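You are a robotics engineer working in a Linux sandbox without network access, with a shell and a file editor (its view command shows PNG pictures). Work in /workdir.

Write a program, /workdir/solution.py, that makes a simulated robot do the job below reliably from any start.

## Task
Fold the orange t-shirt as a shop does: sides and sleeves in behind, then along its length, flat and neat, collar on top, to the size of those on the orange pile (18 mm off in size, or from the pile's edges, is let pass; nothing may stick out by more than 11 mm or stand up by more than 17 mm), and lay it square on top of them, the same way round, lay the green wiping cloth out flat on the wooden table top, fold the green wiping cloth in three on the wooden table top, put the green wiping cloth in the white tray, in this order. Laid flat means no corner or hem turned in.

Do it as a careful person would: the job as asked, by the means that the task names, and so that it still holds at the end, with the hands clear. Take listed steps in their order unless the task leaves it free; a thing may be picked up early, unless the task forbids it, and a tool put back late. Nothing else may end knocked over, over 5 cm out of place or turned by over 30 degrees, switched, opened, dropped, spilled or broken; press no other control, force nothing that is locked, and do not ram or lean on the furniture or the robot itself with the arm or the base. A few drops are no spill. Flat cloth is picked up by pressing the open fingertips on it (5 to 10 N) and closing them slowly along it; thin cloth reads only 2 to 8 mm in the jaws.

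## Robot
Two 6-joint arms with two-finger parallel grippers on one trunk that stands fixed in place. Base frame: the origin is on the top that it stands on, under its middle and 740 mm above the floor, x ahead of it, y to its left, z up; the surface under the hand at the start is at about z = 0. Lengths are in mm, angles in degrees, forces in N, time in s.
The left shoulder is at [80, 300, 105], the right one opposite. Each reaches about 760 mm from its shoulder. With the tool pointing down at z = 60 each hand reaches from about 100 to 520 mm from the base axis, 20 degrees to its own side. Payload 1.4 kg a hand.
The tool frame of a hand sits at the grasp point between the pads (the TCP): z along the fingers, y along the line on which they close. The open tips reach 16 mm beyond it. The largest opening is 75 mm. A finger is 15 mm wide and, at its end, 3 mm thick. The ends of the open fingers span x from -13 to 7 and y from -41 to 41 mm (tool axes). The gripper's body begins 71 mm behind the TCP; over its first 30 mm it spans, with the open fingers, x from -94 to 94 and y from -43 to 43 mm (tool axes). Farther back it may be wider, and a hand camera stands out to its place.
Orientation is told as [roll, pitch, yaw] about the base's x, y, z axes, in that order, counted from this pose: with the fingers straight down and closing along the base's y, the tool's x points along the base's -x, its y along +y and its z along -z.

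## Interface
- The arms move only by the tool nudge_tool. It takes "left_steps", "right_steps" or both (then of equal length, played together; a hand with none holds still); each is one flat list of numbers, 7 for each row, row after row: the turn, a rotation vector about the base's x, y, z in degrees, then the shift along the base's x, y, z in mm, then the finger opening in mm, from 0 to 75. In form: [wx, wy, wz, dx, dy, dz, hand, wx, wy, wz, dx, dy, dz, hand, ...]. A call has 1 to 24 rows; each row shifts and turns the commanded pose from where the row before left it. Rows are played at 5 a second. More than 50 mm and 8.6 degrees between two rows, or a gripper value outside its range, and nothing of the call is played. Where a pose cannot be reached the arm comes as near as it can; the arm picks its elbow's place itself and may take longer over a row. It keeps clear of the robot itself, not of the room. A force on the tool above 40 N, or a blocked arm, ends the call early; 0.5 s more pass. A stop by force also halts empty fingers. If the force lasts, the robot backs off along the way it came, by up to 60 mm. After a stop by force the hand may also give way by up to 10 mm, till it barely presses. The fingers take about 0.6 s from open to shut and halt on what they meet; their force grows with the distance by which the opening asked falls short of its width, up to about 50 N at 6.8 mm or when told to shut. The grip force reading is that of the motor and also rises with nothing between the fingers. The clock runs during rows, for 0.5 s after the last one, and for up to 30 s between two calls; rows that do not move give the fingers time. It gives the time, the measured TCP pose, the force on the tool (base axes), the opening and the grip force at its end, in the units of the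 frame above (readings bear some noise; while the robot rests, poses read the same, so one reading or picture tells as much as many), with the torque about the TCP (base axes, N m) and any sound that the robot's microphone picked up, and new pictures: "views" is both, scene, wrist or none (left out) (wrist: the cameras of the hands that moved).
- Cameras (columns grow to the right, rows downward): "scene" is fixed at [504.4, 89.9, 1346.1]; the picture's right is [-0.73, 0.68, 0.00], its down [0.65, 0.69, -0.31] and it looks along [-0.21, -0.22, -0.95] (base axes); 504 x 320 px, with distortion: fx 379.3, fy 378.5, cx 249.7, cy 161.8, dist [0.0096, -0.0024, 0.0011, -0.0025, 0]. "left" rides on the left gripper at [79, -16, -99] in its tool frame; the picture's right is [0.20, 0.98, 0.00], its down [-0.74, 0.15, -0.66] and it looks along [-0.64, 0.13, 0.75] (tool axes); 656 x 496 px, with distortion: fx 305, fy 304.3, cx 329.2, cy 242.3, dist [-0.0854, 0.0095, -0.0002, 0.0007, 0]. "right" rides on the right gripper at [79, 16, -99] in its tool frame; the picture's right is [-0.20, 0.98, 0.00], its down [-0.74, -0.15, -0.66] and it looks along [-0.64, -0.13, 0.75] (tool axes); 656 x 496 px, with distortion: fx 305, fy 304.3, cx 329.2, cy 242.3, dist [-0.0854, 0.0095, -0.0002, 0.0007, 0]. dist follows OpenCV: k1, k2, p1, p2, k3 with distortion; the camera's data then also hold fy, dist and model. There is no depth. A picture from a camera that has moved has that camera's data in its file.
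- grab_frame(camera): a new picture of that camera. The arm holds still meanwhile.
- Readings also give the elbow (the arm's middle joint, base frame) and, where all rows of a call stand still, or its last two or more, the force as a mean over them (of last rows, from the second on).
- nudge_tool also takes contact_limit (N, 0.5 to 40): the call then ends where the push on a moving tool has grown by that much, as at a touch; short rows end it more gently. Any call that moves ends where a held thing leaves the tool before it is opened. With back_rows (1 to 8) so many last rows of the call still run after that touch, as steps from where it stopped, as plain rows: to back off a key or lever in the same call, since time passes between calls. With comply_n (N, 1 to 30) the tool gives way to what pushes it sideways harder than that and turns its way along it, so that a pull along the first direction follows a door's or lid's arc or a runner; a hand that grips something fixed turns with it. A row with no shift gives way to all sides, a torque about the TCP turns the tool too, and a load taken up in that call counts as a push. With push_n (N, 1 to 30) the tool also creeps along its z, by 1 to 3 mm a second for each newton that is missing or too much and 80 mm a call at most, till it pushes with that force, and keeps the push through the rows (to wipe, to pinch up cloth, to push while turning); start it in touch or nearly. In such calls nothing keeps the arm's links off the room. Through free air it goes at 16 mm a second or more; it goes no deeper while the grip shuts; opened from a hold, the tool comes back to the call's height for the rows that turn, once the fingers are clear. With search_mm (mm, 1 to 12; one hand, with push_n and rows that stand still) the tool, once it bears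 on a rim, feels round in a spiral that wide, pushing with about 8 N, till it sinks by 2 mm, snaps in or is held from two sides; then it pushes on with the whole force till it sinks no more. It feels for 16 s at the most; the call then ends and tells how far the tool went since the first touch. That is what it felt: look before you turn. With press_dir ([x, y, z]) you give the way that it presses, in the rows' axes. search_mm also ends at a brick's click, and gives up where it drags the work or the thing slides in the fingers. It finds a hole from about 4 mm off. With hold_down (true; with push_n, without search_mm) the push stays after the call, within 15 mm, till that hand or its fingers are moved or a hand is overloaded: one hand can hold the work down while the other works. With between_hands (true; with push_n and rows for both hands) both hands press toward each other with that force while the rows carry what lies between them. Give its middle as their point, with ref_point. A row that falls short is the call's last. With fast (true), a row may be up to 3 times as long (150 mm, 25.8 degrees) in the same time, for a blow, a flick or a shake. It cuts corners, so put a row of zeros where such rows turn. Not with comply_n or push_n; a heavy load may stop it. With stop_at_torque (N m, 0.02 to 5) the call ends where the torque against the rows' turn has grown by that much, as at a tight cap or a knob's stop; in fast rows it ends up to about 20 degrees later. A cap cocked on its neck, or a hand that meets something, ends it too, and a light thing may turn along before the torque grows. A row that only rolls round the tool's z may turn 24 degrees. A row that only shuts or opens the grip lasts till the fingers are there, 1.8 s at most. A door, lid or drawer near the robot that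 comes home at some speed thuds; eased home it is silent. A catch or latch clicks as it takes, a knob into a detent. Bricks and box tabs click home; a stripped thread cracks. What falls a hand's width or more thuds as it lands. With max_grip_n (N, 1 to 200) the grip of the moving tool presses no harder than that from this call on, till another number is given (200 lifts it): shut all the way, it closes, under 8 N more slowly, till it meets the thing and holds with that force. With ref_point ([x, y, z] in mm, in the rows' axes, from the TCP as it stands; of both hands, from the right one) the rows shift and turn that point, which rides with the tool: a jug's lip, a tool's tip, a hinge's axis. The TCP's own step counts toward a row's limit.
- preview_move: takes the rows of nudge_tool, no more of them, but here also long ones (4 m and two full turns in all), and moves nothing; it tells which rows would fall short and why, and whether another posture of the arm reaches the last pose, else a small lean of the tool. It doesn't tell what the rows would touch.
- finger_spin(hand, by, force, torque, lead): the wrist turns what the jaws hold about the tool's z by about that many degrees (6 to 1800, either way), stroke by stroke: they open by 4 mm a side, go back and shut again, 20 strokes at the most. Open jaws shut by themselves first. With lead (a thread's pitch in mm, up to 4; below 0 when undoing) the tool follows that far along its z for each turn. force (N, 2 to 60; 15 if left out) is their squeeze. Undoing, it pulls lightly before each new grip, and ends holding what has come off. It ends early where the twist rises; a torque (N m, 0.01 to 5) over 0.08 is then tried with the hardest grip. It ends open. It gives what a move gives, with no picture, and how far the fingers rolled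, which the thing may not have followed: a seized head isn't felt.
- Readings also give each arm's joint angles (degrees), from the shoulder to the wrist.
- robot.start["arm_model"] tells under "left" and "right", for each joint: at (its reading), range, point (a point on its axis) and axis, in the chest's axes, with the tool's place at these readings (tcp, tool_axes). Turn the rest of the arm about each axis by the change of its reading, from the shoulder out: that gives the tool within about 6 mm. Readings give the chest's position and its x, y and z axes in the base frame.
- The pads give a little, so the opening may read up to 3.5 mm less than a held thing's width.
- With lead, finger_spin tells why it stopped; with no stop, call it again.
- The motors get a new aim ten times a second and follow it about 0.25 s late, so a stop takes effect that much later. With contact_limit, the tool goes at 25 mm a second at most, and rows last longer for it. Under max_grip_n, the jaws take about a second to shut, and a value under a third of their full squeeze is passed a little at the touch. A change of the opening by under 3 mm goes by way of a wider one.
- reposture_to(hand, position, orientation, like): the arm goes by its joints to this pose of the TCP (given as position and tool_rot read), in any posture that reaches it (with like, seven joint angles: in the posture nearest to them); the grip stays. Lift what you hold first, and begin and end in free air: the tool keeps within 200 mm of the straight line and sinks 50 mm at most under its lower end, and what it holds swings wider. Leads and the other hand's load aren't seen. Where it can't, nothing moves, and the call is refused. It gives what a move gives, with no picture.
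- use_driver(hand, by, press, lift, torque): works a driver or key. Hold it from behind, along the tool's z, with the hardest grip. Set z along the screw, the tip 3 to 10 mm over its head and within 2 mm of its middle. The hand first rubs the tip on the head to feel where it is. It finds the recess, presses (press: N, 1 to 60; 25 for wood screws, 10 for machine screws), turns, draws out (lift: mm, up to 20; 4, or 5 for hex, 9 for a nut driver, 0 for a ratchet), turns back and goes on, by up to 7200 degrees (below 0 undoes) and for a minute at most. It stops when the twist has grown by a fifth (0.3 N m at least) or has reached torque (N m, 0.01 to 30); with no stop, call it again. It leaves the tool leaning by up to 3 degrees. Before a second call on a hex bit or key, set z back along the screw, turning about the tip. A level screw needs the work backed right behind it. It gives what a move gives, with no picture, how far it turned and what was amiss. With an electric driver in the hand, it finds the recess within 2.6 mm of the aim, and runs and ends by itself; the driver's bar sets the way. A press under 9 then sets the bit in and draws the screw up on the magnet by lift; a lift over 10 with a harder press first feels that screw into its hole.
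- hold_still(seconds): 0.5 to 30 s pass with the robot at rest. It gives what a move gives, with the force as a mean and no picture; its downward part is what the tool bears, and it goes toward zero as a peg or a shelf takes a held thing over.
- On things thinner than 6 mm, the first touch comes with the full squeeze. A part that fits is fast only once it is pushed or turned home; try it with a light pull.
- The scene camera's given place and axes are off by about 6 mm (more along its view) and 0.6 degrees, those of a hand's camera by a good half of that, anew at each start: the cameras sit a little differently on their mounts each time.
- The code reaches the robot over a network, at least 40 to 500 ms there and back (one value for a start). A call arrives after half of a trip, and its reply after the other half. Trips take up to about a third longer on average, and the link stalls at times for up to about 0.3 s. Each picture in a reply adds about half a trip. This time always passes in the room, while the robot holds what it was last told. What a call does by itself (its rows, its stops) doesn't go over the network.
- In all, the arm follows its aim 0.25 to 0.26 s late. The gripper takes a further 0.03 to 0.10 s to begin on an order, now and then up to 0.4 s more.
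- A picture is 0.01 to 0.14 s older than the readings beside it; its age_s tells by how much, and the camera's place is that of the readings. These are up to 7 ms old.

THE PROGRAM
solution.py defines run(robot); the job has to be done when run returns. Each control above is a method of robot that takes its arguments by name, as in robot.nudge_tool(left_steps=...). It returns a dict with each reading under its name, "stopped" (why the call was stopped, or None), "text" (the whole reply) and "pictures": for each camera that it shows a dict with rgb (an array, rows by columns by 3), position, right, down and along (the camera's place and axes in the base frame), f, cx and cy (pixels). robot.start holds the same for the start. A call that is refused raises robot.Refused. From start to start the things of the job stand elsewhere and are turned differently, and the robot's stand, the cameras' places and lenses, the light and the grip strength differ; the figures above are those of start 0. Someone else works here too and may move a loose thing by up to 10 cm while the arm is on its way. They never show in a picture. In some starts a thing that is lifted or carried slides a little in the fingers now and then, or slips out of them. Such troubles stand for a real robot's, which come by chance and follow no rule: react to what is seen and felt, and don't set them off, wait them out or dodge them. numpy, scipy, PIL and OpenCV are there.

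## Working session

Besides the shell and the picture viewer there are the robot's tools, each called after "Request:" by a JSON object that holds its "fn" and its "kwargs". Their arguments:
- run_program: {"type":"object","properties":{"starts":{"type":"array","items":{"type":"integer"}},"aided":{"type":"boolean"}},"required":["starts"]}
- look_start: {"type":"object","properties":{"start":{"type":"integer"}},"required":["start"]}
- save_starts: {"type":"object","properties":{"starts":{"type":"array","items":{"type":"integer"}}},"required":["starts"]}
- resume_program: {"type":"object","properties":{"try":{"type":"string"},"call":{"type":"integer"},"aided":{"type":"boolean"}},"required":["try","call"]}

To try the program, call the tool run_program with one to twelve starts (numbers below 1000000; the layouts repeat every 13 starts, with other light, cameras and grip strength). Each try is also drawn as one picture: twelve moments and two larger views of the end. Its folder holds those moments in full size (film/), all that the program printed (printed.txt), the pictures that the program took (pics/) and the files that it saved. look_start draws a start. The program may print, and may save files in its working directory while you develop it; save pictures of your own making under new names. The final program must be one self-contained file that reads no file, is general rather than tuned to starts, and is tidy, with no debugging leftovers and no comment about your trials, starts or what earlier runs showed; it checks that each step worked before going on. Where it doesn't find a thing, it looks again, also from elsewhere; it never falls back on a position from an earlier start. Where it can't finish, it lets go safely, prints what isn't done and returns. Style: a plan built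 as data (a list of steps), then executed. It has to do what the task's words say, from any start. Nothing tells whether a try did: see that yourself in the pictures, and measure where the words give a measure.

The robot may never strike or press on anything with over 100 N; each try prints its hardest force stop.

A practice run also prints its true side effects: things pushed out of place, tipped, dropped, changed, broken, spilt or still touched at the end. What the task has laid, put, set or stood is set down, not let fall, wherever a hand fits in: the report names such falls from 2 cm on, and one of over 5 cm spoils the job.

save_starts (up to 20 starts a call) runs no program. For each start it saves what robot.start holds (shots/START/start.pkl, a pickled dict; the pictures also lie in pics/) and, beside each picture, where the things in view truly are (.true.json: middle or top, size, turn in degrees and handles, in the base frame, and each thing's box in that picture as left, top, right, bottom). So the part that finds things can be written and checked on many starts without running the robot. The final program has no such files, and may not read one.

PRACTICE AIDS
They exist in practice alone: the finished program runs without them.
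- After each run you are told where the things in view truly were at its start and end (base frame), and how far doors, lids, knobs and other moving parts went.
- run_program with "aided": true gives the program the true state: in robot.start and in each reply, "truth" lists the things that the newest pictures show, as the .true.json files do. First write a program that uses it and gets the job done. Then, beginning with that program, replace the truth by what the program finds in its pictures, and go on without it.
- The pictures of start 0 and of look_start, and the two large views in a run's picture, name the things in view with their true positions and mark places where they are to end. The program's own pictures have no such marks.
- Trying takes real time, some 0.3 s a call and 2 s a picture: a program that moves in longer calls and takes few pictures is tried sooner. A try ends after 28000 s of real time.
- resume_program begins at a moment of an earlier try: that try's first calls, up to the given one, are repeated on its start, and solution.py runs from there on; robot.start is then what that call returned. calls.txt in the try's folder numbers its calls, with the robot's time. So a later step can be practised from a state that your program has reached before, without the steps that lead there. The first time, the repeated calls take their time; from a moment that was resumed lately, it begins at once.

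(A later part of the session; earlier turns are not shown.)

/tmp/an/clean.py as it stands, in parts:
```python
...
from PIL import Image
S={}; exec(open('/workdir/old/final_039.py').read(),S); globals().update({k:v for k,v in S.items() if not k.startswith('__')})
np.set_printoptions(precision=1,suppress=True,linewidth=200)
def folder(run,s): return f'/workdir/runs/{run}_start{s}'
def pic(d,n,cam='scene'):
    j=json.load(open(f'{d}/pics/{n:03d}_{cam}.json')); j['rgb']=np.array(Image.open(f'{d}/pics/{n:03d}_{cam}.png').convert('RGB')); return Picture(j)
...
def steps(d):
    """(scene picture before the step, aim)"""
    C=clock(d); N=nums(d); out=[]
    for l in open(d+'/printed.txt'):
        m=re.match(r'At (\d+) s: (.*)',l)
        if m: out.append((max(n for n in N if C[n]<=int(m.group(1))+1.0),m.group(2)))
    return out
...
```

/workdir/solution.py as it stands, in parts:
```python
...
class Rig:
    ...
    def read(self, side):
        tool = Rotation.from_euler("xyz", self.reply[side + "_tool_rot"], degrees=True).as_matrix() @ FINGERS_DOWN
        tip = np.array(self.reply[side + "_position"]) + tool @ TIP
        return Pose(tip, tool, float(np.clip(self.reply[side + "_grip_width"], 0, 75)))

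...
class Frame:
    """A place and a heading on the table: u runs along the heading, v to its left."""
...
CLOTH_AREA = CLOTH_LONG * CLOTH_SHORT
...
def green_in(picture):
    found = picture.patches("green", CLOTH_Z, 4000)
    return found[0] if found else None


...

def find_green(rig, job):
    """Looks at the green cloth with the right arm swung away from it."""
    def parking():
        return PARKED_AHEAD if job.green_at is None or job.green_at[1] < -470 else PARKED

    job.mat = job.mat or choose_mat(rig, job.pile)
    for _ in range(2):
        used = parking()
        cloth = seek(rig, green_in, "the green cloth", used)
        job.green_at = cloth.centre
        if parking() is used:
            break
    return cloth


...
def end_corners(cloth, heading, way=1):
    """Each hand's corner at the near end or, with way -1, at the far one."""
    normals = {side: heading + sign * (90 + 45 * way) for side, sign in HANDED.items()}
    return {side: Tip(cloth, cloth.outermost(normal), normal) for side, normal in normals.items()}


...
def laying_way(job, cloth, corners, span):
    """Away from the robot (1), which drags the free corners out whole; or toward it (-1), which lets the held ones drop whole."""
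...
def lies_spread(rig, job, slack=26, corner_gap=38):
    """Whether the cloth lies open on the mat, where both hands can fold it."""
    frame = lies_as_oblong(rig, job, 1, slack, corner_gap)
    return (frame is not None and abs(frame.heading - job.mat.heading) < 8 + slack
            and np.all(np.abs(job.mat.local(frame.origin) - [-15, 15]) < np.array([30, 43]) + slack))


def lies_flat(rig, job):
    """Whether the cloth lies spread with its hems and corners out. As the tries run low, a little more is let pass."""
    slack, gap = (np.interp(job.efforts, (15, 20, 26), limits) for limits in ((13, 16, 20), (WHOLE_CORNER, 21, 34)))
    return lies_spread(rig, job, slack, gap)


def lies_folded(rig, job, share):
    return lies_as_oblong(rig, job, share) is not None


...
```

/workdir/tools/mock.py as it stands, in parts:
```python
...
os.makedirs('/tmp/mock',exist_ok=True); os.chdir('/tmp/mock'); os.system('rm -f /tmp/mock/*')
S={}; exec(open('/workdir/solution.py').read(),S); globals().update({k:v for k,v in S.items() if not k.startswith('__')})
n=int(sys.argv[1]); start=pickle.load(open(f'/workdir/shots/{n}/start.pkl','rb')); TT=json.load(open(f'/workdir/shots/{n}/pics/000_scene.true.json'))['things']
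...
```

```bash
cd /workdir && cat > /tmp/an/chk.py <<'EOF'
src=open('/tmp/an/clean.py').read().replace('/workdir/old/final_039.py','/workdir/solution.py'); exec(src)
class J: pass
import collections
for s in (100,103,106,110):
    d=folder('039',s); out=[]; job=J(); job.mat=Frame((448,-255),8); job.lays=[1]; job.efforts=3
    for n,a in steps(d):
        if 'green' not in a: continue
        c=green_in(pic(d,n))
        if c is None: continue
        S['find_green']=lambda r,j:c
        cs=end_corners(c,8); span=np.linalg.norm(cs['left'].xy-cs['right'].xy)
        out.append(f"{a[0]}{c.area/CLOTH_AREA:.2f}:{laying_way(job,c,cs,span):+d}{'F' if lies_flat(None,job) else ''}{'S' if lies_spread(None,job) else ''}{'2' if lies_folded(None,job,2/3) else ''}{'1' if lies_folded(None,job,1/3) else ''}")
    print(s,' '.join(out))
EOF
python3 /tmp/an/chk.py
```

```text
100 l0.24:+1 l0.77:-1 f0.99:-1FS b0.66:+12 f0.66:+12 f0.65:+12 l0.28:+1 l0.73:+1 l0.60:+1 l0.70:+1 l0.78:+1 l0.78:+1 l0.90:+1 s0.98:+1S l0.97:+1S l0.93:+1 l0.92:-1 f0.99:-1FS b0.65:+12 f0.66:+12 p0.33:+11 p0.33:+11 p0.33:+11
103 l0.22:+1 l0.80:+1 l0.88:-1 l0.96:+1S l1.02:-1S l1.01:+1S l0.27:+1 l0.79:+1 l1.01:-1S l0.29:+1 l0.95:+1 l0.80:-1 s0.98:+1S l0.97:+1S l0.99:+1S l0.99:+1 f0.99:-1S b0.63:+12 f0.63:+12 p0.32:+11
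106 l0.25:+1 l0.75:+1 l0.20:+1 l0.92:+1 l0.91:-1 l0.91:+1 l0.89:+1 l0.93:-1 l0.91:+1 l0.92:+1 l0.93:-1 l0.90:-1 l0.90:+1 l0.60:+1 l0.81:-1 l0.98:+1 s0.94:-1S l0.94:-1S l0.87:+1 l0.86:-1 f0.99:+1S b0.67:+12 f0.67:+12 f0.67:+12 f0.67:+12 f0.67:+12 p0.34:+11
110 l0.28:+1 l0.91:-1 f1.01:-1S b0.63:+12 f0.63:+12 p0.30:+11
```

```bash
cd /workdir && cp solution.py old/final_042.py && rm -rf old/src_042 && cp -r src old/src_042 && md5sum solution.py && tail -8 solution.py
```

```text
5779d38a20840d87981b9dc11557d3d1  solution.py


def run(robot):
    rig = Rig(robot)
    left_over = execute(PLAN, rig, Job())
    put_down(rig)
    rig.park()
    print("Not done: " + "; ".join(step.aim for step in left_over) if left_over else "All steps are done.")
```

Request:
{"fn": "run_program", "kwargs": {"starts": [112,113,114,115,116,117,118,119,120,121]}}

```text
start 112: the program ran to its end; ended at 882 s after 508 calls; force stops 0; side effects: none; picture: runs/042_start112/film.png
truly, at the start (base frame, mm): orange t-shirt middle [401.0, -233.0, 2.0], its own corners (two of the hem, then the upper outer ends) [[662.0, -52.0, 2.0], [659.0, -417.0, 3.0], [272.0, -506.0, 3.0], [276.0, 42.0, 3.0]], the middle of its top edge [177.0, -231.0, 2.0], 100% lying open; green wiping cloth middle [136.0, -647.0, 18.0], its own corners [[155.0, -756.0, 9.0], [110.0, -717.0, 1.0], [3.0, -608.0, 6.0], [206.0, -686.0, 6.0]], 27% lying open; wooden table top top [290.0, -159.0, 0.0], turned 90.0 degrees; wiper tray top [240.0, 226.0, 4.0], turned 90.0 degrees; folded orange t-shirt middle [500.0, 212.0, 31.0], turned 91.0 degrees; folded orange t-shirt middle [502.0, 220.0, 10.0], turned 89.0 degrees; white tray middle [240.0, 226.0, 13.0], turned 90.0 degrees
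truly, at the end (base frame, mm): orange t-shirt middle [509.0, 208.0, 55.0], its own corners (two of the hem, then the upper outer ends) [[399.0, 145.0, 46.0], [398.0, 276.0, 47.0], [537.0, 212.0, 46.0], [521.0, 244.0, 58.0]], the middle of its top edge [392.0, 206.0, 43.0], 26% lying open; green wiping cloth middle [253.0, 221.0, 12.0], its own corners [[229.0, 91.0, 24.0], [222.0, 329.0, 17.0], [267.0, 354.0, 23.0], [248.0, 137.0, 12.0]], 28% lying open; wooden table top top [290.0, -159.0, 0.0], turned 90.0 degrees; wiper tray top [240.0, 226.0, 4.0], turned 90.0 degrees; white tray middle [240.0, 226.0, 13.0], turned 90.0 degrees; folded orange t-shirt middle [500.0, 212.0, 31.0], turned 91.0 degrees; folded orange t-shirt middle [502.0, 220.0, 10.0], turned 89.0 degrees
At 2 s: fold the shirt's left side in
At 26 s: fold the shirt's right side in
At 46 s: bring the shirt within reach of both hands
At 56 s: fold the shirt along its length
At 80 s: turn the shirt the same way round as the pile
At 98 s: lay the shirt on the pile
At 149 s: lay the green cloth out flat
At 246 s: lay the green cloth out flat
At 276 s: lay the green cloth out flat
At 303 s: lay the green cloth out flat
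At 342 s: lay the green cloth out flat
At 370 s: lay the green cloth out flat
At 398 s: lay the green cloth out flat
At 440 s: lay the green cloth out flat
At 478 s: lay the green cloth out flat
At 507 s: lay the green cloth out flat
At 536 s: lay the green cloth out flat
At 564 s: lay the green cloth out flat
At 670 s: lay the green cloth out flat
At 698 s: lay the green cloth out flat
At 726 s: lay the green cloth out flat
At 765 s: fold the green cloth's near third in
At 798 s: bring the green cloth's far end within reach
At 806 s: fold the green cloth's far third in
At 834 s: put the green cloth in the tray
All steps are done.

start 113: the program ran to its end; ended at 1466 s after 941 calls; force stops 0; side effects: none; picture: runs/042_start113/film.png
truly, at the start (base frame, mm): orange t-shirt middle [391.0, -249.0, 2.0], its own corners (two of the hem, then the upper outer ends) [[651.0, -67.0, 2.0], [651.0, -431.0, 3.0], [264.0, -524.0, 3.0], [264.0, 26.0, 3.0]], the middle of its top edge [167.0, -249.0, 2.0], 100% lying open; green wiping cloth middle [108.0, -633.0, 19.0], its own corners [[140.0, -733.0, 1.0], [83.0, -700.0, 1.0], [9.0, -638.0, 3.0], [177.0, -663.0, 3.0]], 27% lying open; wooden table top top [290.0, -159.0, 0.0], turned 90.0 degrees; wiper tray top [240.0, 226.0, 4.0], turned 90.0 degrees; folded orange t-shirt middle [502.0, 145.0, 31.0], turned 99.0 degrees; white tray middle [240.0, 226.0, 13.0], turned 90.0 degrees; folded orange t-shirt middle [499.0, 147.0, 10.0], turned 97.0 degrees
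truly, at the end (base frame, mm): orange t-shirt middle [513.0, 148.0, 54.0], its own corners (two of the hem, then the upper outer ends) [[420.0, 60.0, 52.0], [391.0, 205.0, 48.0], [527.0, 154.0, 46.0], [484.0, 186.0, 61.0]], the middle of its top edge [395.0, 119.0, 50.0], 27% lying open; green wiping cloth middle [242.0, 240.0, 11.0], its own corners [[254.0, 376.0, 22.0], [310.0, 135.0, 28.0], [201.0, 103.0, 24.0], [178.0, 327.0, 8.0]], 36% lying open; wooden table top top [290.0, -159.0, 0.0], turned 90.0 degrees; wiper tray top [240.0, 226.0, 4.0], turned 90.0 degrees; white tray middle [240.0, 226.0, 13.0], turned 90.0 degrees; folded orange t-shirt middle [502.0, 145.0, 31.0], turned 99.0 degrees; folded orange t-shirt middle [499.0, 147.0, 10.0], turned 97.0 degrees
At 2 s: fold the shirt's left side in
At 23 s: fold the shirt's right side in
At 43 s: bring the shirt within reach of both hands
At 53 s: fold the shirt along its length
At 75 s: turn the shirt the same way round as the pile
At 92 s: lay the shirt on the pile
At 139 s: lay the green cloth out flat
At 228 s: lay the green cloth out flat
  setback: stopped in row 9 (right hand): the held thing left the tool; the commanded pose is now the measured one
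At 250 s: lay the green cloth out flat
At 359 s: lay the green cloth out flat
At 431 s: lay the green cloth out flat
At 457 s: lay the green cloth out flat
At 485 s: lay the green cloth out flat
At 520 s: lay the green cloth out flat
At 557 s: lay the green cloth out flat
At 592 s: lay the green cloth out flat
At 619 s: lay the green cloth out flat
At 644 s: lay the green cloth out flat
At 671 s: lay the green cloth out flat
At 697 s: lay the green cloth out flat
At 829 s: lay the green cloth out flat
At 854 s: lay the green cloth out flat
At 880 s: lay the green cloth out flat
  setback: stopped in row 12 (right hand): the held thing left the tool; the commanded pose is now the measured one
At 925 s: lay the green cloth out flat
At 1070 s: lay the green cloth out flat
At 1106 s: lay the green cloth out flat
At 1141 s: lay the green cloth out flat
At 1206 s: lay the green cloth out flat
At 1242 s: lay the green cloth out flat
At 1267 s: lay the green cloth out flat
At 1302 s: lay the green cloth out flat
At 1337 s: lay the green cloth out flat
At 1372 s: fold the green cloth's near third in
At 1404 s: bring the green cloth's far end within reach
At 1411 s: fold the green cloth's far third in
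At 1427 s: put the green cloth in the tray
All steps are done.

start 114: the program ran to its end; ended at 388 s after 231 calls; force stops 0; side effects: none; picture: runs/042_start114/film.png
truly, at the start (base frame, mm): orange t-shirt middle [441.0, -249.0, 2.0], its own corners (two of the hem, then the upper outer ends) [[701.0, -67.0, 2.0], [701.0, -431.0, 3.0], [314.0, -524.0, 3.0], [314.0, 26.0, 3.0]], the middle of its top edge [217.0, -249.0, 2.0], 100% lying open; green wiping cloth middle [175.0, -628.0, 16.0], its own corners [[197.0, -733.0, 1.0], [140.0, -693.0, 1.0], [45.0, -611.0, 1.0], [254.0, -658.0, 1.0]], 30% lying open; wooden table top top [340.0, -159.0, 0.0], turned 90.0 degrees; wiper tray top [290.0, 226.0, 4.0], turned 90.0 degrees; white tray middle [290.0, 226.0, 13.0], turned 90.0 degrees; folded orange t-shirt middle [552.0, 226.0, 31.0], turned 97.0 degrees; folded orange t-shirt middle [550.0, 230.0, 10.0], turned 94.0 degrees
truly, at the end (base frame, mm): orange t-shirt middle [555.0, 231.0, 55.0], its own corners (two of the hem, then the upper outer ends) [[478.0, 140.0, 45.0], [435.0, 280.0, 47.0], [583.0, 278.0, 52.0], [538.0, 267.0, 68.0]], the middle of its top edge [437.0, 199.0, 42.0], 28% lying open; green wiping cloth middle [265.0, 227.0, 10.0], its own corners [[256.0, 333.0, 18.0], [297.0, 114.0, 8.0], [257.0, 110.0, 31.0], [251.0, 337.0, 31.0]], 27% lying open; wooden table top top [340.0, -159.0, 0.0], turned 90.0 degrees; wiper tray top [290.0, 226.0, 4.0], turned 90.0 degrees; white tray middle [290.0, 226.0, 13.0], turned 90.0 degrees; folded orange t-shirt middle [552.0, 226.0, 31.0], turned 97.0 degrees; folded orange t-shirt middle [550.0, 230.0, 10.0], turned 94.0 degrees
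At 2 s: fold the shirt's left side in
At 23 s: fold the shirt's right side in
At 44 s: bring the shirt within reach of both hands
At 55 s: fold the shirt along its length
At 78 s: turn the shirt the same way round as the pile
At 95 s: lay the shirt on the pile
At 144 s: lay the green cloth out flat
  setback: stopped in row 18 (left hand): the held thing left the tool; the commanded pose is now the measured one
At 271 s: lay the green cloth out flat
At 299 s: fold the green cloth's near third in
At 327 s: bring the green cloth's far end within reach
At 336 s: fold the green cloth's far third in
At 353 s: put the green cloth in the tray
All steps are done.

start 115: the program ran to its end; ended at 502 s after 317 calls; force stops 2, the hardest at 40 N; side effects: none; picture: runs/042_start115/film.png
truly, at the start (base frame, mm): orange t-shirt middle [441.0, -249.0, 2.0], its own corners (two of the hem, then the upper outer ends) [[701.0, -67.0, 2.0], [701.0, -431.0, 3.0], [314.0, -524.0, 3.0], [314.0, 26.0, 3.0]], the middle of its top edge [217.0, -249.0, 2.0], 100% lying open; green wiping cloth middle [232.0, -627.0, 16.0], its own corners [[232.0, -738.0, 1.0], [195.0, -689.0, 1.0], [113.0, -564.0, 1.0], [323.0, -657.0, 4.0]], 30% lying open; wooden table top top [340.0, -159.0, 0.0], turned 90.0 degrees; wiper tray top [290.0, 226.0, 4.0], turned 90.0 degrees; white tray middle [290.0, 226.0, 13.0], turned 90.0 degrees; folded orange t-shirt middle [548.0, 145.0, 31.0], turned 94.0 degrees; folded orange t-shirt middle [547.0, 151.0, 10.0], turned 92.0 degrees
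truly, at the end (base frame, mm): orange t-shirt middle [561.0, 146.0, 54.0], its own corners (two of the hem, then the upper outer ends) [[451.0, 73.0, 43.0], [442.0, 227.0, 48.0], [586.0, 124.0, 47.0], [547.0, 154.0, 51.0]], the middle of its top edge [449.0, 145.0, 57.0], 28% lying open; green wiping cloth middle [297.0, 244.0, 12.0], its own corners [[235.0, 114.0, 19.0], [237.0, 341.0, 33.0], [337.0, 374.0, 21.0], [352.0, 121.0, 12.0]], 33% lying open; wooden table top top [340.0, -159.0, 0.0], turned 90.0 degrees; wiper tray top [290.0, 226.0, 4.0], turned 90.0 degrees; white tray middle [290.0, 226.0, 13.0], turned 90.0 degrees; folded orange t-shirt middle [548.0, 145.0, 31.0], turned 94.0 degrees; folded orange t-shirt middle [547.0, 151.0, 10.0], turned 92.0 degrees
At 2 s: fold the shirt's left side in
At 23 s: fold the shirt's right side in
At 42 s: bring the shirt within reach of both hands
At 51 s: fold the shirt along its length
At 73 s: turn the shirt the same way round as the pile
At 90 s: lay the shirt on the pile
At 138 s: lay the green cloth out flat
At 206 s: lay the green cloth out flat
At 242 s: lay the green cloth out flat
At 269 s: lay the green cloth out flat
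At 357 s: lay the green cloth out flat
At 393 s: fold the green cloth's near third in
At 421 s: bring the green cloth's far end within reach
At 429 s: fold the green cloth's far third in
At 467 s: put the green cloth in the tray
All steps are done.

start 116: the program ran to its end; ended at 434 s after 243 calls; force stops 0; side effects: none; picture: runs/042_start116/film.png
truly, at the start (base frame, mm): orange t-shirt middle [423.0, -234.0, 2.0], its own corners (two of the hem, then the upper outer ends) [[685.0, -55.0, 2.0], [680.0, -420.0, 3.0], [292.0, -507.0, 3.0], [300.0, 42.0, 3.0]], the middle of its top edge [199.0, -231.0, 2.0], 100% lying open; green wiping cloth middle [190.0, -632.0, 21.0], its own corners [[202.0, -729.0, 6.0], [130.0, -676.0, 1.0], [81.0, -585.0, 1.0], [255.0, -700.0, 1.0]], 23% lying open; wooden table top top [340.0, -159.0, 0.0], turned 90.0 degrees; wiper tray top [290.0, 226.0, 4.0], turned 90.0 degrees; white tray middle [290.0, 226.0, 13.0], turned 90.0 degrees; folded orange t-shirt middle [547.0, 225.0, 31.0], turned 93.0 degrees; folded orange t-shirt middle [547.0, 232.0, 10.0], turned 91.0 degrees
truly, at the end (base frame, mm): orange t-shirt middle [560.0, 228.0, 54.0], its own corners (two of the hem, then the upper outer ends) [[461.0, 162.0, 44.0], [449.0, 303.0, 47.0], [588.0, 214.0, 46.0], [543.0, 262.0, 53.0]], the middle of its top edge [442.0, 223.0, 43.0], 28% lying open; green wiping cloth middle [292.0, 219.0, 10.0], its own corners [[289.0, 342.0, 15.0], [291.0, 103.0, 15.0], [238.0, 96.0, 33.0], [224.0, 332.0, 23.0]], 32% lying open; wooden table top top [340.0, -159.0, 0.0], turned 90.0 degrees; wiper tray top [290.0, 226.0, 4.0], turned 90.0 degrees; white tray middle [290.0, 226.0, 13.0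], turned 90.0 degrees; folded orange t-shirt middle [547.0, 225.0, 31.0], turned 93.0 degrees; folded orange t-shirt middle [547.0, 232.0, 10.0], turned 91.0 degrees
At 2 s: fold the shirt's left side in
At 26 s: fold the shirt's right side in
At 47 s: bring the shirt within reach of both hands
At 56 s: fold the shirt along its length
At 81 s: turn the shirt the same way round as the pile
At 99 s: lay the shirt on the pile
At 153 s: lay the green cloth out flat
At 282 s: lay the green cloth out flat
At 332 s: fold the green cloth's near third in
At 363 s: bring the green cloth's far end within reach
At 371 s: fold the green cloth's far third in
At 390 s: put the green cloth in the tray
All steps are done.

start 117: the program ran to its end; ended at 433 s after 222 calls; force stops 0; side effects: none; picture: runs/042_start117/film.png
truly, at the start (base frame, mm): orange t-shirt middle [423.0, -229.0, 2.0], its own corners (two of the hem, then the upper outer ends) [[686.0, -51.0, 2.0], [679.0, -416.0, 3.0], [291.0, -501.0, 3.0], [301.0, 48.0, 3.0]], the middle of its top edge [199.0, -225.0, 2.0], 100% lying open; green wiping cloth middle [230.0, -614.0, 20.0], its own corners [[243.0, -724.0, 3.0], [199.0, -675.0, 1.0], [108.0, -598.0, 4.0], [307.0, -653.0, 1.0]], 28% lying open; wooden table top top [340.0, -159.0, 0.0], turned 90.0 degrees; wiper tray top [265.0, 266.0, 4.0], turned 76.0 degrees; white tray middle [265.0, 266.0, 13.0], turned 76.0 degrees; folded orange t-shirt middle [554.0, 129.0, 31.0], turned 83.0 degrees; folded orange t-shirt middle [557.0, 143.0, 10.0], turned 80.0 degrees
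truly, at the end (base frame, mm): orange t-shirt middle [565.0, 123.0, 54.0], its own corners (two of the hem, then the upper outer ends) [[443.0, 74.0, 47.0], [459.0, 212.0, 48.0], [577.0, 102.0, 46.0], [566.0, 159.0, 53.0]], the middle of its top edge [451.0, 134.0, 54.0], 27% lying open; green wiping cloth middle [276.0, 221.0, 21.0], its own corners [[262.0, 353.0, 38.0], [210.0, 166.0, 32.0], [247.0, 120.0, 6.0], [308.0, 267.0, 5.0]], 22% lying open; wooden table top top [340.0, -159.0, 0.0], turned 90.0 degrees; wiper tray top [265.0, 266.0, 4.0], turned 76.0 degrees; white tray middle [265.0, 266.0, 13.0], turned 76.0 degrees; folded orange t-shirt middle [554.0, 129.0, 31.0], turned 83.0 degrees; folded orange t-shirt middle [557.0, 143.0, 10.0], turned 80.0 degrees
At 2 s: fold the shirt's left side in
At 28 s: fold the shirt's right side in
At 53 s: bring the shirt within reach of both hands
At 64 s: fold the shirt along its length
At 90 s: turn the shirt the same way round as the pile
At 109 s: lay the shirt on the pile
At 166 s: lay the green cloth out flat
At 250 s: lay the green cloth out flat
At 306 s: fold the green cloth's near third in
At 340 s: bring the green cloth's far end within reach
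At 349 s: fold the green cloth's far third in
At 380 s: put the green cloth in the tray
All steps are done.

start 118: the program ran to its end; ended at 772 s after 508 calls; force stops 0; side effects: none; picture: runs/042_start118/film.png
truly, at the start (base frame, mm): orange t-shirt middle [441.0, -249.0, 2.0], its own corners (two of the hem, then the upper outer ends) [[701.0, -67.0, 2.0], [701.0, -431.0, 3.0], [314.0, -524.0, 3.0], [314.0, 26.0, 3.0]], the middle of its top edge [217.0, -249.0, 2.0], 100% lying open; green wiping cloth middle [142.0, -624.0, 16.0], its own corners [[146.0, -738.0, 1.0], [97.0, -679.0, 1.0], [15.0, -573.0, 1.0], [222.0, -669.0, 1.0]], 29% lying open; wooden table top top [340.0, -159.0, 0.0], turned 90.0 degrees; wiper tray top [258.0, 216.0, 4.0], turned -89.0 degrees; white tray middle [258.0, 216.0, 13.0], turned -89.0 degrees; folded orange t-shirt middle [523.0, 164.0, 31.0], turned 100.0 degrees; folded orange t-shirt middle [520.0, 165.0, 10.0], turned 97.0 degrees
truly, at the end (base frame, mm): orange t-shirt middle [527.0, 168.0, 54.0], its own corners (two of the hem, then the upper outer ends) [[430.0, 79.0, 47.0], [410.0, 229.0, 47.0], [549.0, 167.0, 46.0], [507.0, 207.0, 63.0]], the middle of its top edge [410.0, 143.0, 50.0], 27% lying open; green wiping cloth middle [239.0, 202.0, 11.0], its own corners [[197.0, 98.0, 29.0], [213.0, 322.0, 31.0], [250.0, 314.0, 8.0], [239.0, 87.0, 11.0]], 28% lying open; wooden table top top [340.0, -159.0, 0.0], turned 90.0 degrees; wiper tray top [258.0, 216.0, 4.0], turned -89.0 degrees; white tray middle [258.0, 216.0, 13.0], turned -89.0 degrees; folded orange t-shirt middle [523.0, 164.0, 31.0], turned 100.0 degrees; folded orange t-shirt middle [520.0, 165.0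, 10.0], turned 97.0 degrees
At 2 s: fold the shirt's left side in
At 22 s: fold the shirt's right side in
At 40 s: bring the shirt within reach of both hands
At 50 s: fold the shirt along its length
At 72 s: turn the shirt the same way round as the pile
At 88 s: lay the shirt on the pile
At 134 s: lay the green cloth out flat
At 222 s: lay the green cloth out flat
  setback: the green cloth's free corner is out of reach
At 253 s: lay the green cloth out flat
  setback: the green cloth's free corner is out of reach
At 282 s: lay the green cloth out flat
At 333 s: lay the green cloth out flat
At 358 s: lay the green cloth out flat
At 383 s: lay the green cloth out flat
At 407 s: lay the green cloth out flat
At 441 s: lay the green cloth out flat
At 480 s: lay the green cloth out flat
At 505 s: lay the green cloth out flat
At 530 s: lay the green cloth out flat
  setback: right hand out of reach, approached as far as the arm can: row 8 (row 8: the arm can't take that pose from this posture; short by 10.0 mm and 2.0 degrees)
At 537 s: lay the green cloth out flat
At 562 s: lay the green cloth out flat
At 588 s: lay the green cloth out flat
At 615 s: lay the green cloth out flat
At 641 s: lay the green cloth out flat
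At 666 s: lay the green cloth out flat
At 690 s: fold the green cloth's near third in
At 716 s: bring the green cloth's far end within reach
At 723 s: fold the green cloth's far third in
At 740 s: put the green cloth in the tray
All steps are done.

start 119: the program ran to its end; ended at 1425 s after 894 calls; force stops 1, the hardest at 40 N; side effects: none; picture: runs/042_start119/film.png
truly, at the start (base frame, mm): orange t-shirt middle [441.0, -249.0, 2.0], its own corners (two of the hem, then the upper outer ends) [[701.0, -67.0, 2.0], [701.0, -431.0, 3.0], [314.0, -524.0, 3.0], [314.0, 26.0, 3.0]], the middle of its top edge [217.0, -249.0, 2.0], 100% lying open; green wiping cloth middle [171.0, -631.0, 16.0], its own corners [[224.0, -726.0, 1.0], [159.0, -712.0, 1.0], [66.0, -648.0, 1.0], [236.0, -661.0, 3.0]], 27% lying open; wooden table top top [340.0, -159.0, 0.0], turned 90.0 degrees; wiper tray top [258.0, 222.0, 4.0], turned 109.0 degrees; white tray middle [258.0, 222.0, 13.0], turned 109.0 degrees; folded orange t-shirt middle [573.0, 213.0, 31.0], turned 93.0 degrees; folded orange t-shirt middle [573.0, 219.0, 10.0], turned 91.0 degrees
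truly, at the end (base frame, mm): orange t-shirt middle [600.0, 218.0, 53.0], its own corners (two of the hem, then the upper outer ends) [[493.0, 146.0, 43.0], [476.0, 271.0, 49.0], [620.0, 253.0, 46.0], [583.0, 250.0, 64.0]], the middle of its top edge [491.0, 190.0, 44.0], 27% lying open; green wiping cloth middle [271.0, 186.0, 13.0], its own corners [[277.0, 92.0, 22.0], [168.0, 307.0, 6.0], [237.0, 294.0, 9.0], [328.0, 96.0, 18.0]], 31% lying open; wooden table top top [340.0, -159.0, 0.0], turned 90.0 degrees; wiper tray top [258.0, 222.0, 4.0], turned 109.0 degrees; white tray middle [258.0, 222.0, 13.0], turned 109.0 degrees; folded orange t-shirt middle [573.0, 213.0, 31.0], turned 93.0 degrees; folded orange t-shirt middle [573.0, 219.0, 10.0], turned 91.0 degrees
r arm; short by 19.0 mm and 5.0 degrees)
At 617 s: lay the green cloth out flat
At 709 s: lay the green cloth out flat
At 788 s: lay the green cloth out flat
At 825 s: lay the green cloth out flat
At 864 s: lay the green cloth out flat
At 969 s: lay the green cloth out flat
  setback: right hand out of reach, approached as far as the arm can: row 1 (row 1: the arm would meet the other arm; short by 14.0 mm and 6.0 degrees)
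At 990 s: lay the green cloth out flat
  setback: right hand out of reach, approached as far as the arm can: row 1 (row 1: the arm would meet the other arm; short by 20.0 mm and 7.0 degrees)
At 1013 s: lay the green cloth out flat
  setback: right hand out of reach, approached as far as the arm can: row 1 (row 1: the arm would meet the other arm; short by 12.0 mm and 5.0 degrees)
At 1035 s: lay the green cloth out flat
  setback: right hand out of reach, approached as far as the arm can: row 1 (row 1: the arm would meet the other arm; short by 15.0 mm and 5.0 degrees)
At 1057 s: lay the green cloth out flat
  setback: right hand out of reach, approached as far as the arm can: row 1 (row 1: the arm would meet the other arm; short by 11.0 mm and 5.0 degrees)
At 1078 s: lay the green cloth out flat
  setback: right hand out of reach, approached as far as the arm can: row 1 (row 1: the arm would meet the other arm; short by 14.0 mm and 6.0 degrees)
At 1099 s: lay the green cloth out flat
  setback: right hand out of reach, approached as far as the arm can: row 1 (row 1: the arm would meet the other arm; short by 12.0 mm and 5.0 degrees)
At 1120 s: lay the green cloth out flat
  setback: right hand out of reach, approached as far as the arm can: row 1 (row 1: the arm would meet the other arm; short by 8.0 mm and 4.0 degrees)
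At 1141 s: lay the green cloth out flat
  setback: right hand out of reach, approached as far as the arm can: row 1 (row 1: the arm would meet the other arm; short by 25.0 mm and 6.0 degrees)
At 1164 s: lay the green cloth out flat
  setback: right hand out of reach, approached as far as the arm can: row 1 (row 1: the arm would meet the other arm; short by 17.0 mm and 6.0 degrees)
At 1186 s: lay the green cloth out flat
At 1313 s: fold the green cloth's near third in
At 1332 s: bring the green cloth's far end within reach
At 1340 s: fold the green cloth's far third in
  setback: the cloth is not where it was seen
At 1348 s: fold the green cloth's far third in
At 1377 s: put the green cloth in the tray
All steps are done.

start 120: the program ran to its end; ended at 753 s after 427 calls; force stops 0; side effects: none; picture: runs/042_start120/film.png
truly, at the start (base frame, mm): orange t-shirt middle [391.0, -249.0, 2.0], its own corners (two of the hem, then the upper outer ends) [[651.0, -67.0, 2.0], [651.0, -431.0, 3.0], [264.0, -524.0, 3.0], [264.0, 26.0, 3.0]], the middle of its top edge [167.0, -249.0, 2.0], 100% lying open; green wiping cloth middle [98.0, -620.0, 20.0], its own corners [[127.0, -715.0, 5.0], [67.0, -678.0, 1.0], [-25.0, -602.0, 4.0], [180.0, -660.0, 1.0]], 23% lying open; wooden table top top [290.0, -159.0, 0.0], turned 90.0 degrees; wiper tray top [240.0, 226.0, 4.0], turned 90.0 degrees; white tray middle [240.0, 226.0, 13.0], turned 90.0 degrees; folded orange t-shirt middle [515.0, 91.0, 31.0], turned 91.0 degrees; folded orange t-shirt middle [518.0, 99.0, 10.0], turned 89.0 degrees
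truly, at the end (base frame, mm): orange t-shirt middle [525.0, 90.0, 55.0], its own corners (two of the hem, then the upper outer ends) [[421.0, 22.0, 55.0], [448.0, 133.0, 49.0], [543.0, 96.0, 46.0], [528.0, 116.0, 60.0]], the middle of its top edge [405.0, 94.0, 50.0], 28% lying open; green wiping cloth middle [251.0, 224.0, 11.0], its own corners [[188.0, 95.0, 15.0], [170.0, 327.0, 17.0], [274.0, 352.0, 20.0], [274.0, 106.0, 10.0]], 31% lying open; wooden table top top [290.0, -159.0, 0.0], turned 90.0 degrees; wiper tray top [240.0, 226.0, 4.0], turned 90.0 degrees; white tray middle [240.0, 226.0, 13.0], turned 90.0 degrees; folded orange t-shirt middle [515.0, 91.0, 31.0], turned 91.0 degrees; folded orange t-shirt middle [518.0, 99.0, 10.0], turned 89.0 degrees
At 2 s: fold the shirt's left side in
At 25 s: fold the shirt's right side in
At 47 s: fold the shirt's right side in
At 68 s: bring the shirt within reach of both hands
At 78 s: bring the shirt within reach of both hands
At 87 s: fold the shirt along its length
At 112 s: turn the shirt the same way round as the pile
At 130 s: lay the shirt on the pile
At 182 s: lay the green cloth out flat
  setback: the cloth slipped from the fingers
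At 276 s: lay the green cloth out flat
  setback: the green cloth is twisted
At 326 s: lay the green cloth out flat
At 401 s: lay the green cloth out flat
  setback: stopped in row 7 (left hand): the held thing left the tool; the commanded pose is now the measured one
At 426 s: lay the green cloth out flat
At 536 s: lay the green cloth out flat
At 596 s: lay the green cloth out flat
At 625 s: lay the green cloth out flat
At 654 s: fold the green cloth's near third in
At 686 s: bring the green cloth's far end within reach
At 694 s: fold the green cloth's far third in
At 713 s: put the green cloth in the tray
All steps are done.

start 121: the program ran to its end; ended at 138 s after 96 calls; force stops 1, the hardest at 40 N; side effects: none; picture: runs/042_start121/film.png
truly, at the start (base frame, mm): orange t-shirt middle [441.0, -249.0, 2.0], its own corners (two of the hem, then the upper outer ends) [[701.0, -67.0, 2.0], [701.0, -431.0, 3.0], [314.0, -524.0, 3.0], [314.0, 26.0, 3.0]], the middle of its top edge [217.0, -249.0, 2.0], 100% lying open; green wiping cloth middle [200.0, -637.0, 19.0], its own corners [[201.0, -751.0, 8.0], [160.0, -697.0, 1.0], [101.0, -624.0, 1.0], [304.0, -678.0, 1.0]], 27% lying open; wooden table top top [340.0, -159.0, 0.0], turned 90.0 degrees; wiper tray top [267.0, 240.0, 4.0], turned -77.0 degrees; white tray middle [267.0, 240.0, 13.0], turned -77.0 degrees; folded orange t-shirt middle [566.0, 133.0, 31.0], turned 94.0 degrees; folded orange t-shirt middle [566.0, 139.0, 10.0], turned 91.0 degrees
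truly, at the end (base frame, mm): orange t-shirt middle [441.0, -249.0, 2.0], its own corners (two of the hem, then the upper outer ends) [[701.0, -67.0, 2.0], [701.0, -431.0, 3.0], [314.0, -524.0, 3.0], [314.0, 26.0, 3.0]], the middle of its top edge [217.0, -249.0, 2.0], 100% lying open; green wiping cloth middle [200.0, -637.0, 19.0], its own corners [[201.0, -751.0, 8.0], [160.0, -697.0, 1.0], [101.0, -624.0, 1.0], [304.0, -678.0, 1.0]], 27% lying open; wooden table top top [340.0, -159.0, 0.0], turned 90.0 degrees; wiper tray top [267.0, 240.0, 4.0], turned -77.0 degrees; white tray middle [267.0, 240.0, 13.0], turned -77.0 degrees; folded orange t-shirt middle [566.0, 133.0, 31.0], turned 94.0 degrees; folded orange t-shirt middle [566.0, 139.0, 10.0], turned 91.0 degrees
At 2 s: fold the shirt's left side in
  setback: the fingers shut on nothing
At 47 s: fold the shirt's left side in
  setback: the fingers shut on nothing
At 93 s: fold the shirt's left side in
  setback: the fingers shut on nothing
Not done: fold the shirt's left side in; fold the shirt's right side in; bring the shirt within reach of both hands; fold the shirt along its length; turn the shirt the same way round as the pile; lay the shirt on the pile; lay the green cloth out flat; fold the green cloth's near third in; bring the green cloth's far end within reach; fold the green cloth's far third in; bring the green cloth within reach of both hands; put the green cloth in the tray
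```

```bash
cd /workdir; md5sum solution.py old/final_042.py; cat runs/042_start121/printed.txt | head -30; head -60 runs/042_start121/calls.txt | cut -c1-260; ls runs/042_start121/pics | head -30
```

```text
5779d38a20840d87981b9dc11557d3d1  solution.py
5779d38a20840d87981b9dc11557d3d1  old/final_042.py
At 2 s: fold the shirt's left side in
  setback: the fingers shut on nothing
At 47 s: fold the shirt's left side in
  setback: the fingers shut on nothing
At 93 s: fold the shirt's left side in
  setback: the fingers shut on nothing
Not done: fold the shirt's left side in; fold the shirt's right side in; bring the shirt within reach of both hands; fold the shirt along its length; turn the shirt the same way round as the pile; lay the shirt on the pile; lay the green cloth out flat; fold the green cloth's near third in; bring the green cloth's far end within reach; fold the green cloth's far third in; bring the green cloth within reach of both hands; put the green cloth in the tray
1 2.0 s nudge_tool
2 2.1 s grab_frame
3 5.9 s nudge_tool
4 6.1 s grab_frame
5 7.3 s nudge_tool
6 8.8 s nudge_tool
7 11.3 s nudge_tool
8 12.2 s nudge_tool
9 14.0 s nudge_tool
10 15.3 s nudge_tool
11 15.5 s grab_frame
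12 16.7 s nudge_tool
13 18.2 s nudge_tool
14 20.7 s nudge_tool
15 21.6 s nudge_tool
16 23.5 s nudge_tool
17 24.8 s nudge_tool
18 24.9 s grab_frame
19 26.2 s nudge_tool
20 27.8 s nudge_tool
21 30.6 s nudge_tool
22 31.5 s nudge_tool
23 33.4 s nudge_tool
24 34.7 s nudge_tool
25 34.9 s grab_frame
26 36.1 s nudge_tool
27 37.6 s nudge_tool
28 40.5 s nudge_tool
29 41.4 s nudge_tool
30 43.4 s nudge_tool
31 44.5 s nudge_tool
32 47.1 s nudge_tool
33 47.3 s grab_frame
34 51.1 s nudge_tool
35 51.3 s grab_frame
36 52.6 s nudge_tool
37 54.0 s nudge_tool
38 56.2 s nudge_tool
39 57.1 s nudge_tool
40 59.0 s nudge_tool
41 60.3 s nudge_tool
42 60.4 s grab_frame
43 61.6 s nudge_tool
44 63.1 s nudge_tool
45 65.6 s nudge_tool
46 66.5 s nudge_tool
47 68.3 s nudge_tool
48 69.6 s nudge_tool
49 69.8 s grab_frame
50 71.1 s nudge_tool
51 72.7 s nudge_tool
52 75.4 s nudge_tool
53 76.3 s nudge_tool
54 78.2 s nudge_tool
55 79.5 s nudge_tool
56 79.7 s grab_frame
57 80.9 s nudge_tool
58 82.4 s nudge_tool
59 85.3 s nudge_tool
60 86.3 s nudge_tool
000_left.json
000_left.png
000_right.json
000_right.png
000_scene.json
000_scene.png
002_scene.json
002_scene.png
004_right.json
004_right.png
013_right.json
013_right.png
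021_right.json
021_right.png
030_right.json
030_right.png
040_scene.json
040_scene.png
042_right.json
042_right.png
051_right.json
051_right.png
059_right.json
059_right.png
068_right.json
068_right.png
079_scene.json
079_scene.png
081_right.json
081_right.png
```

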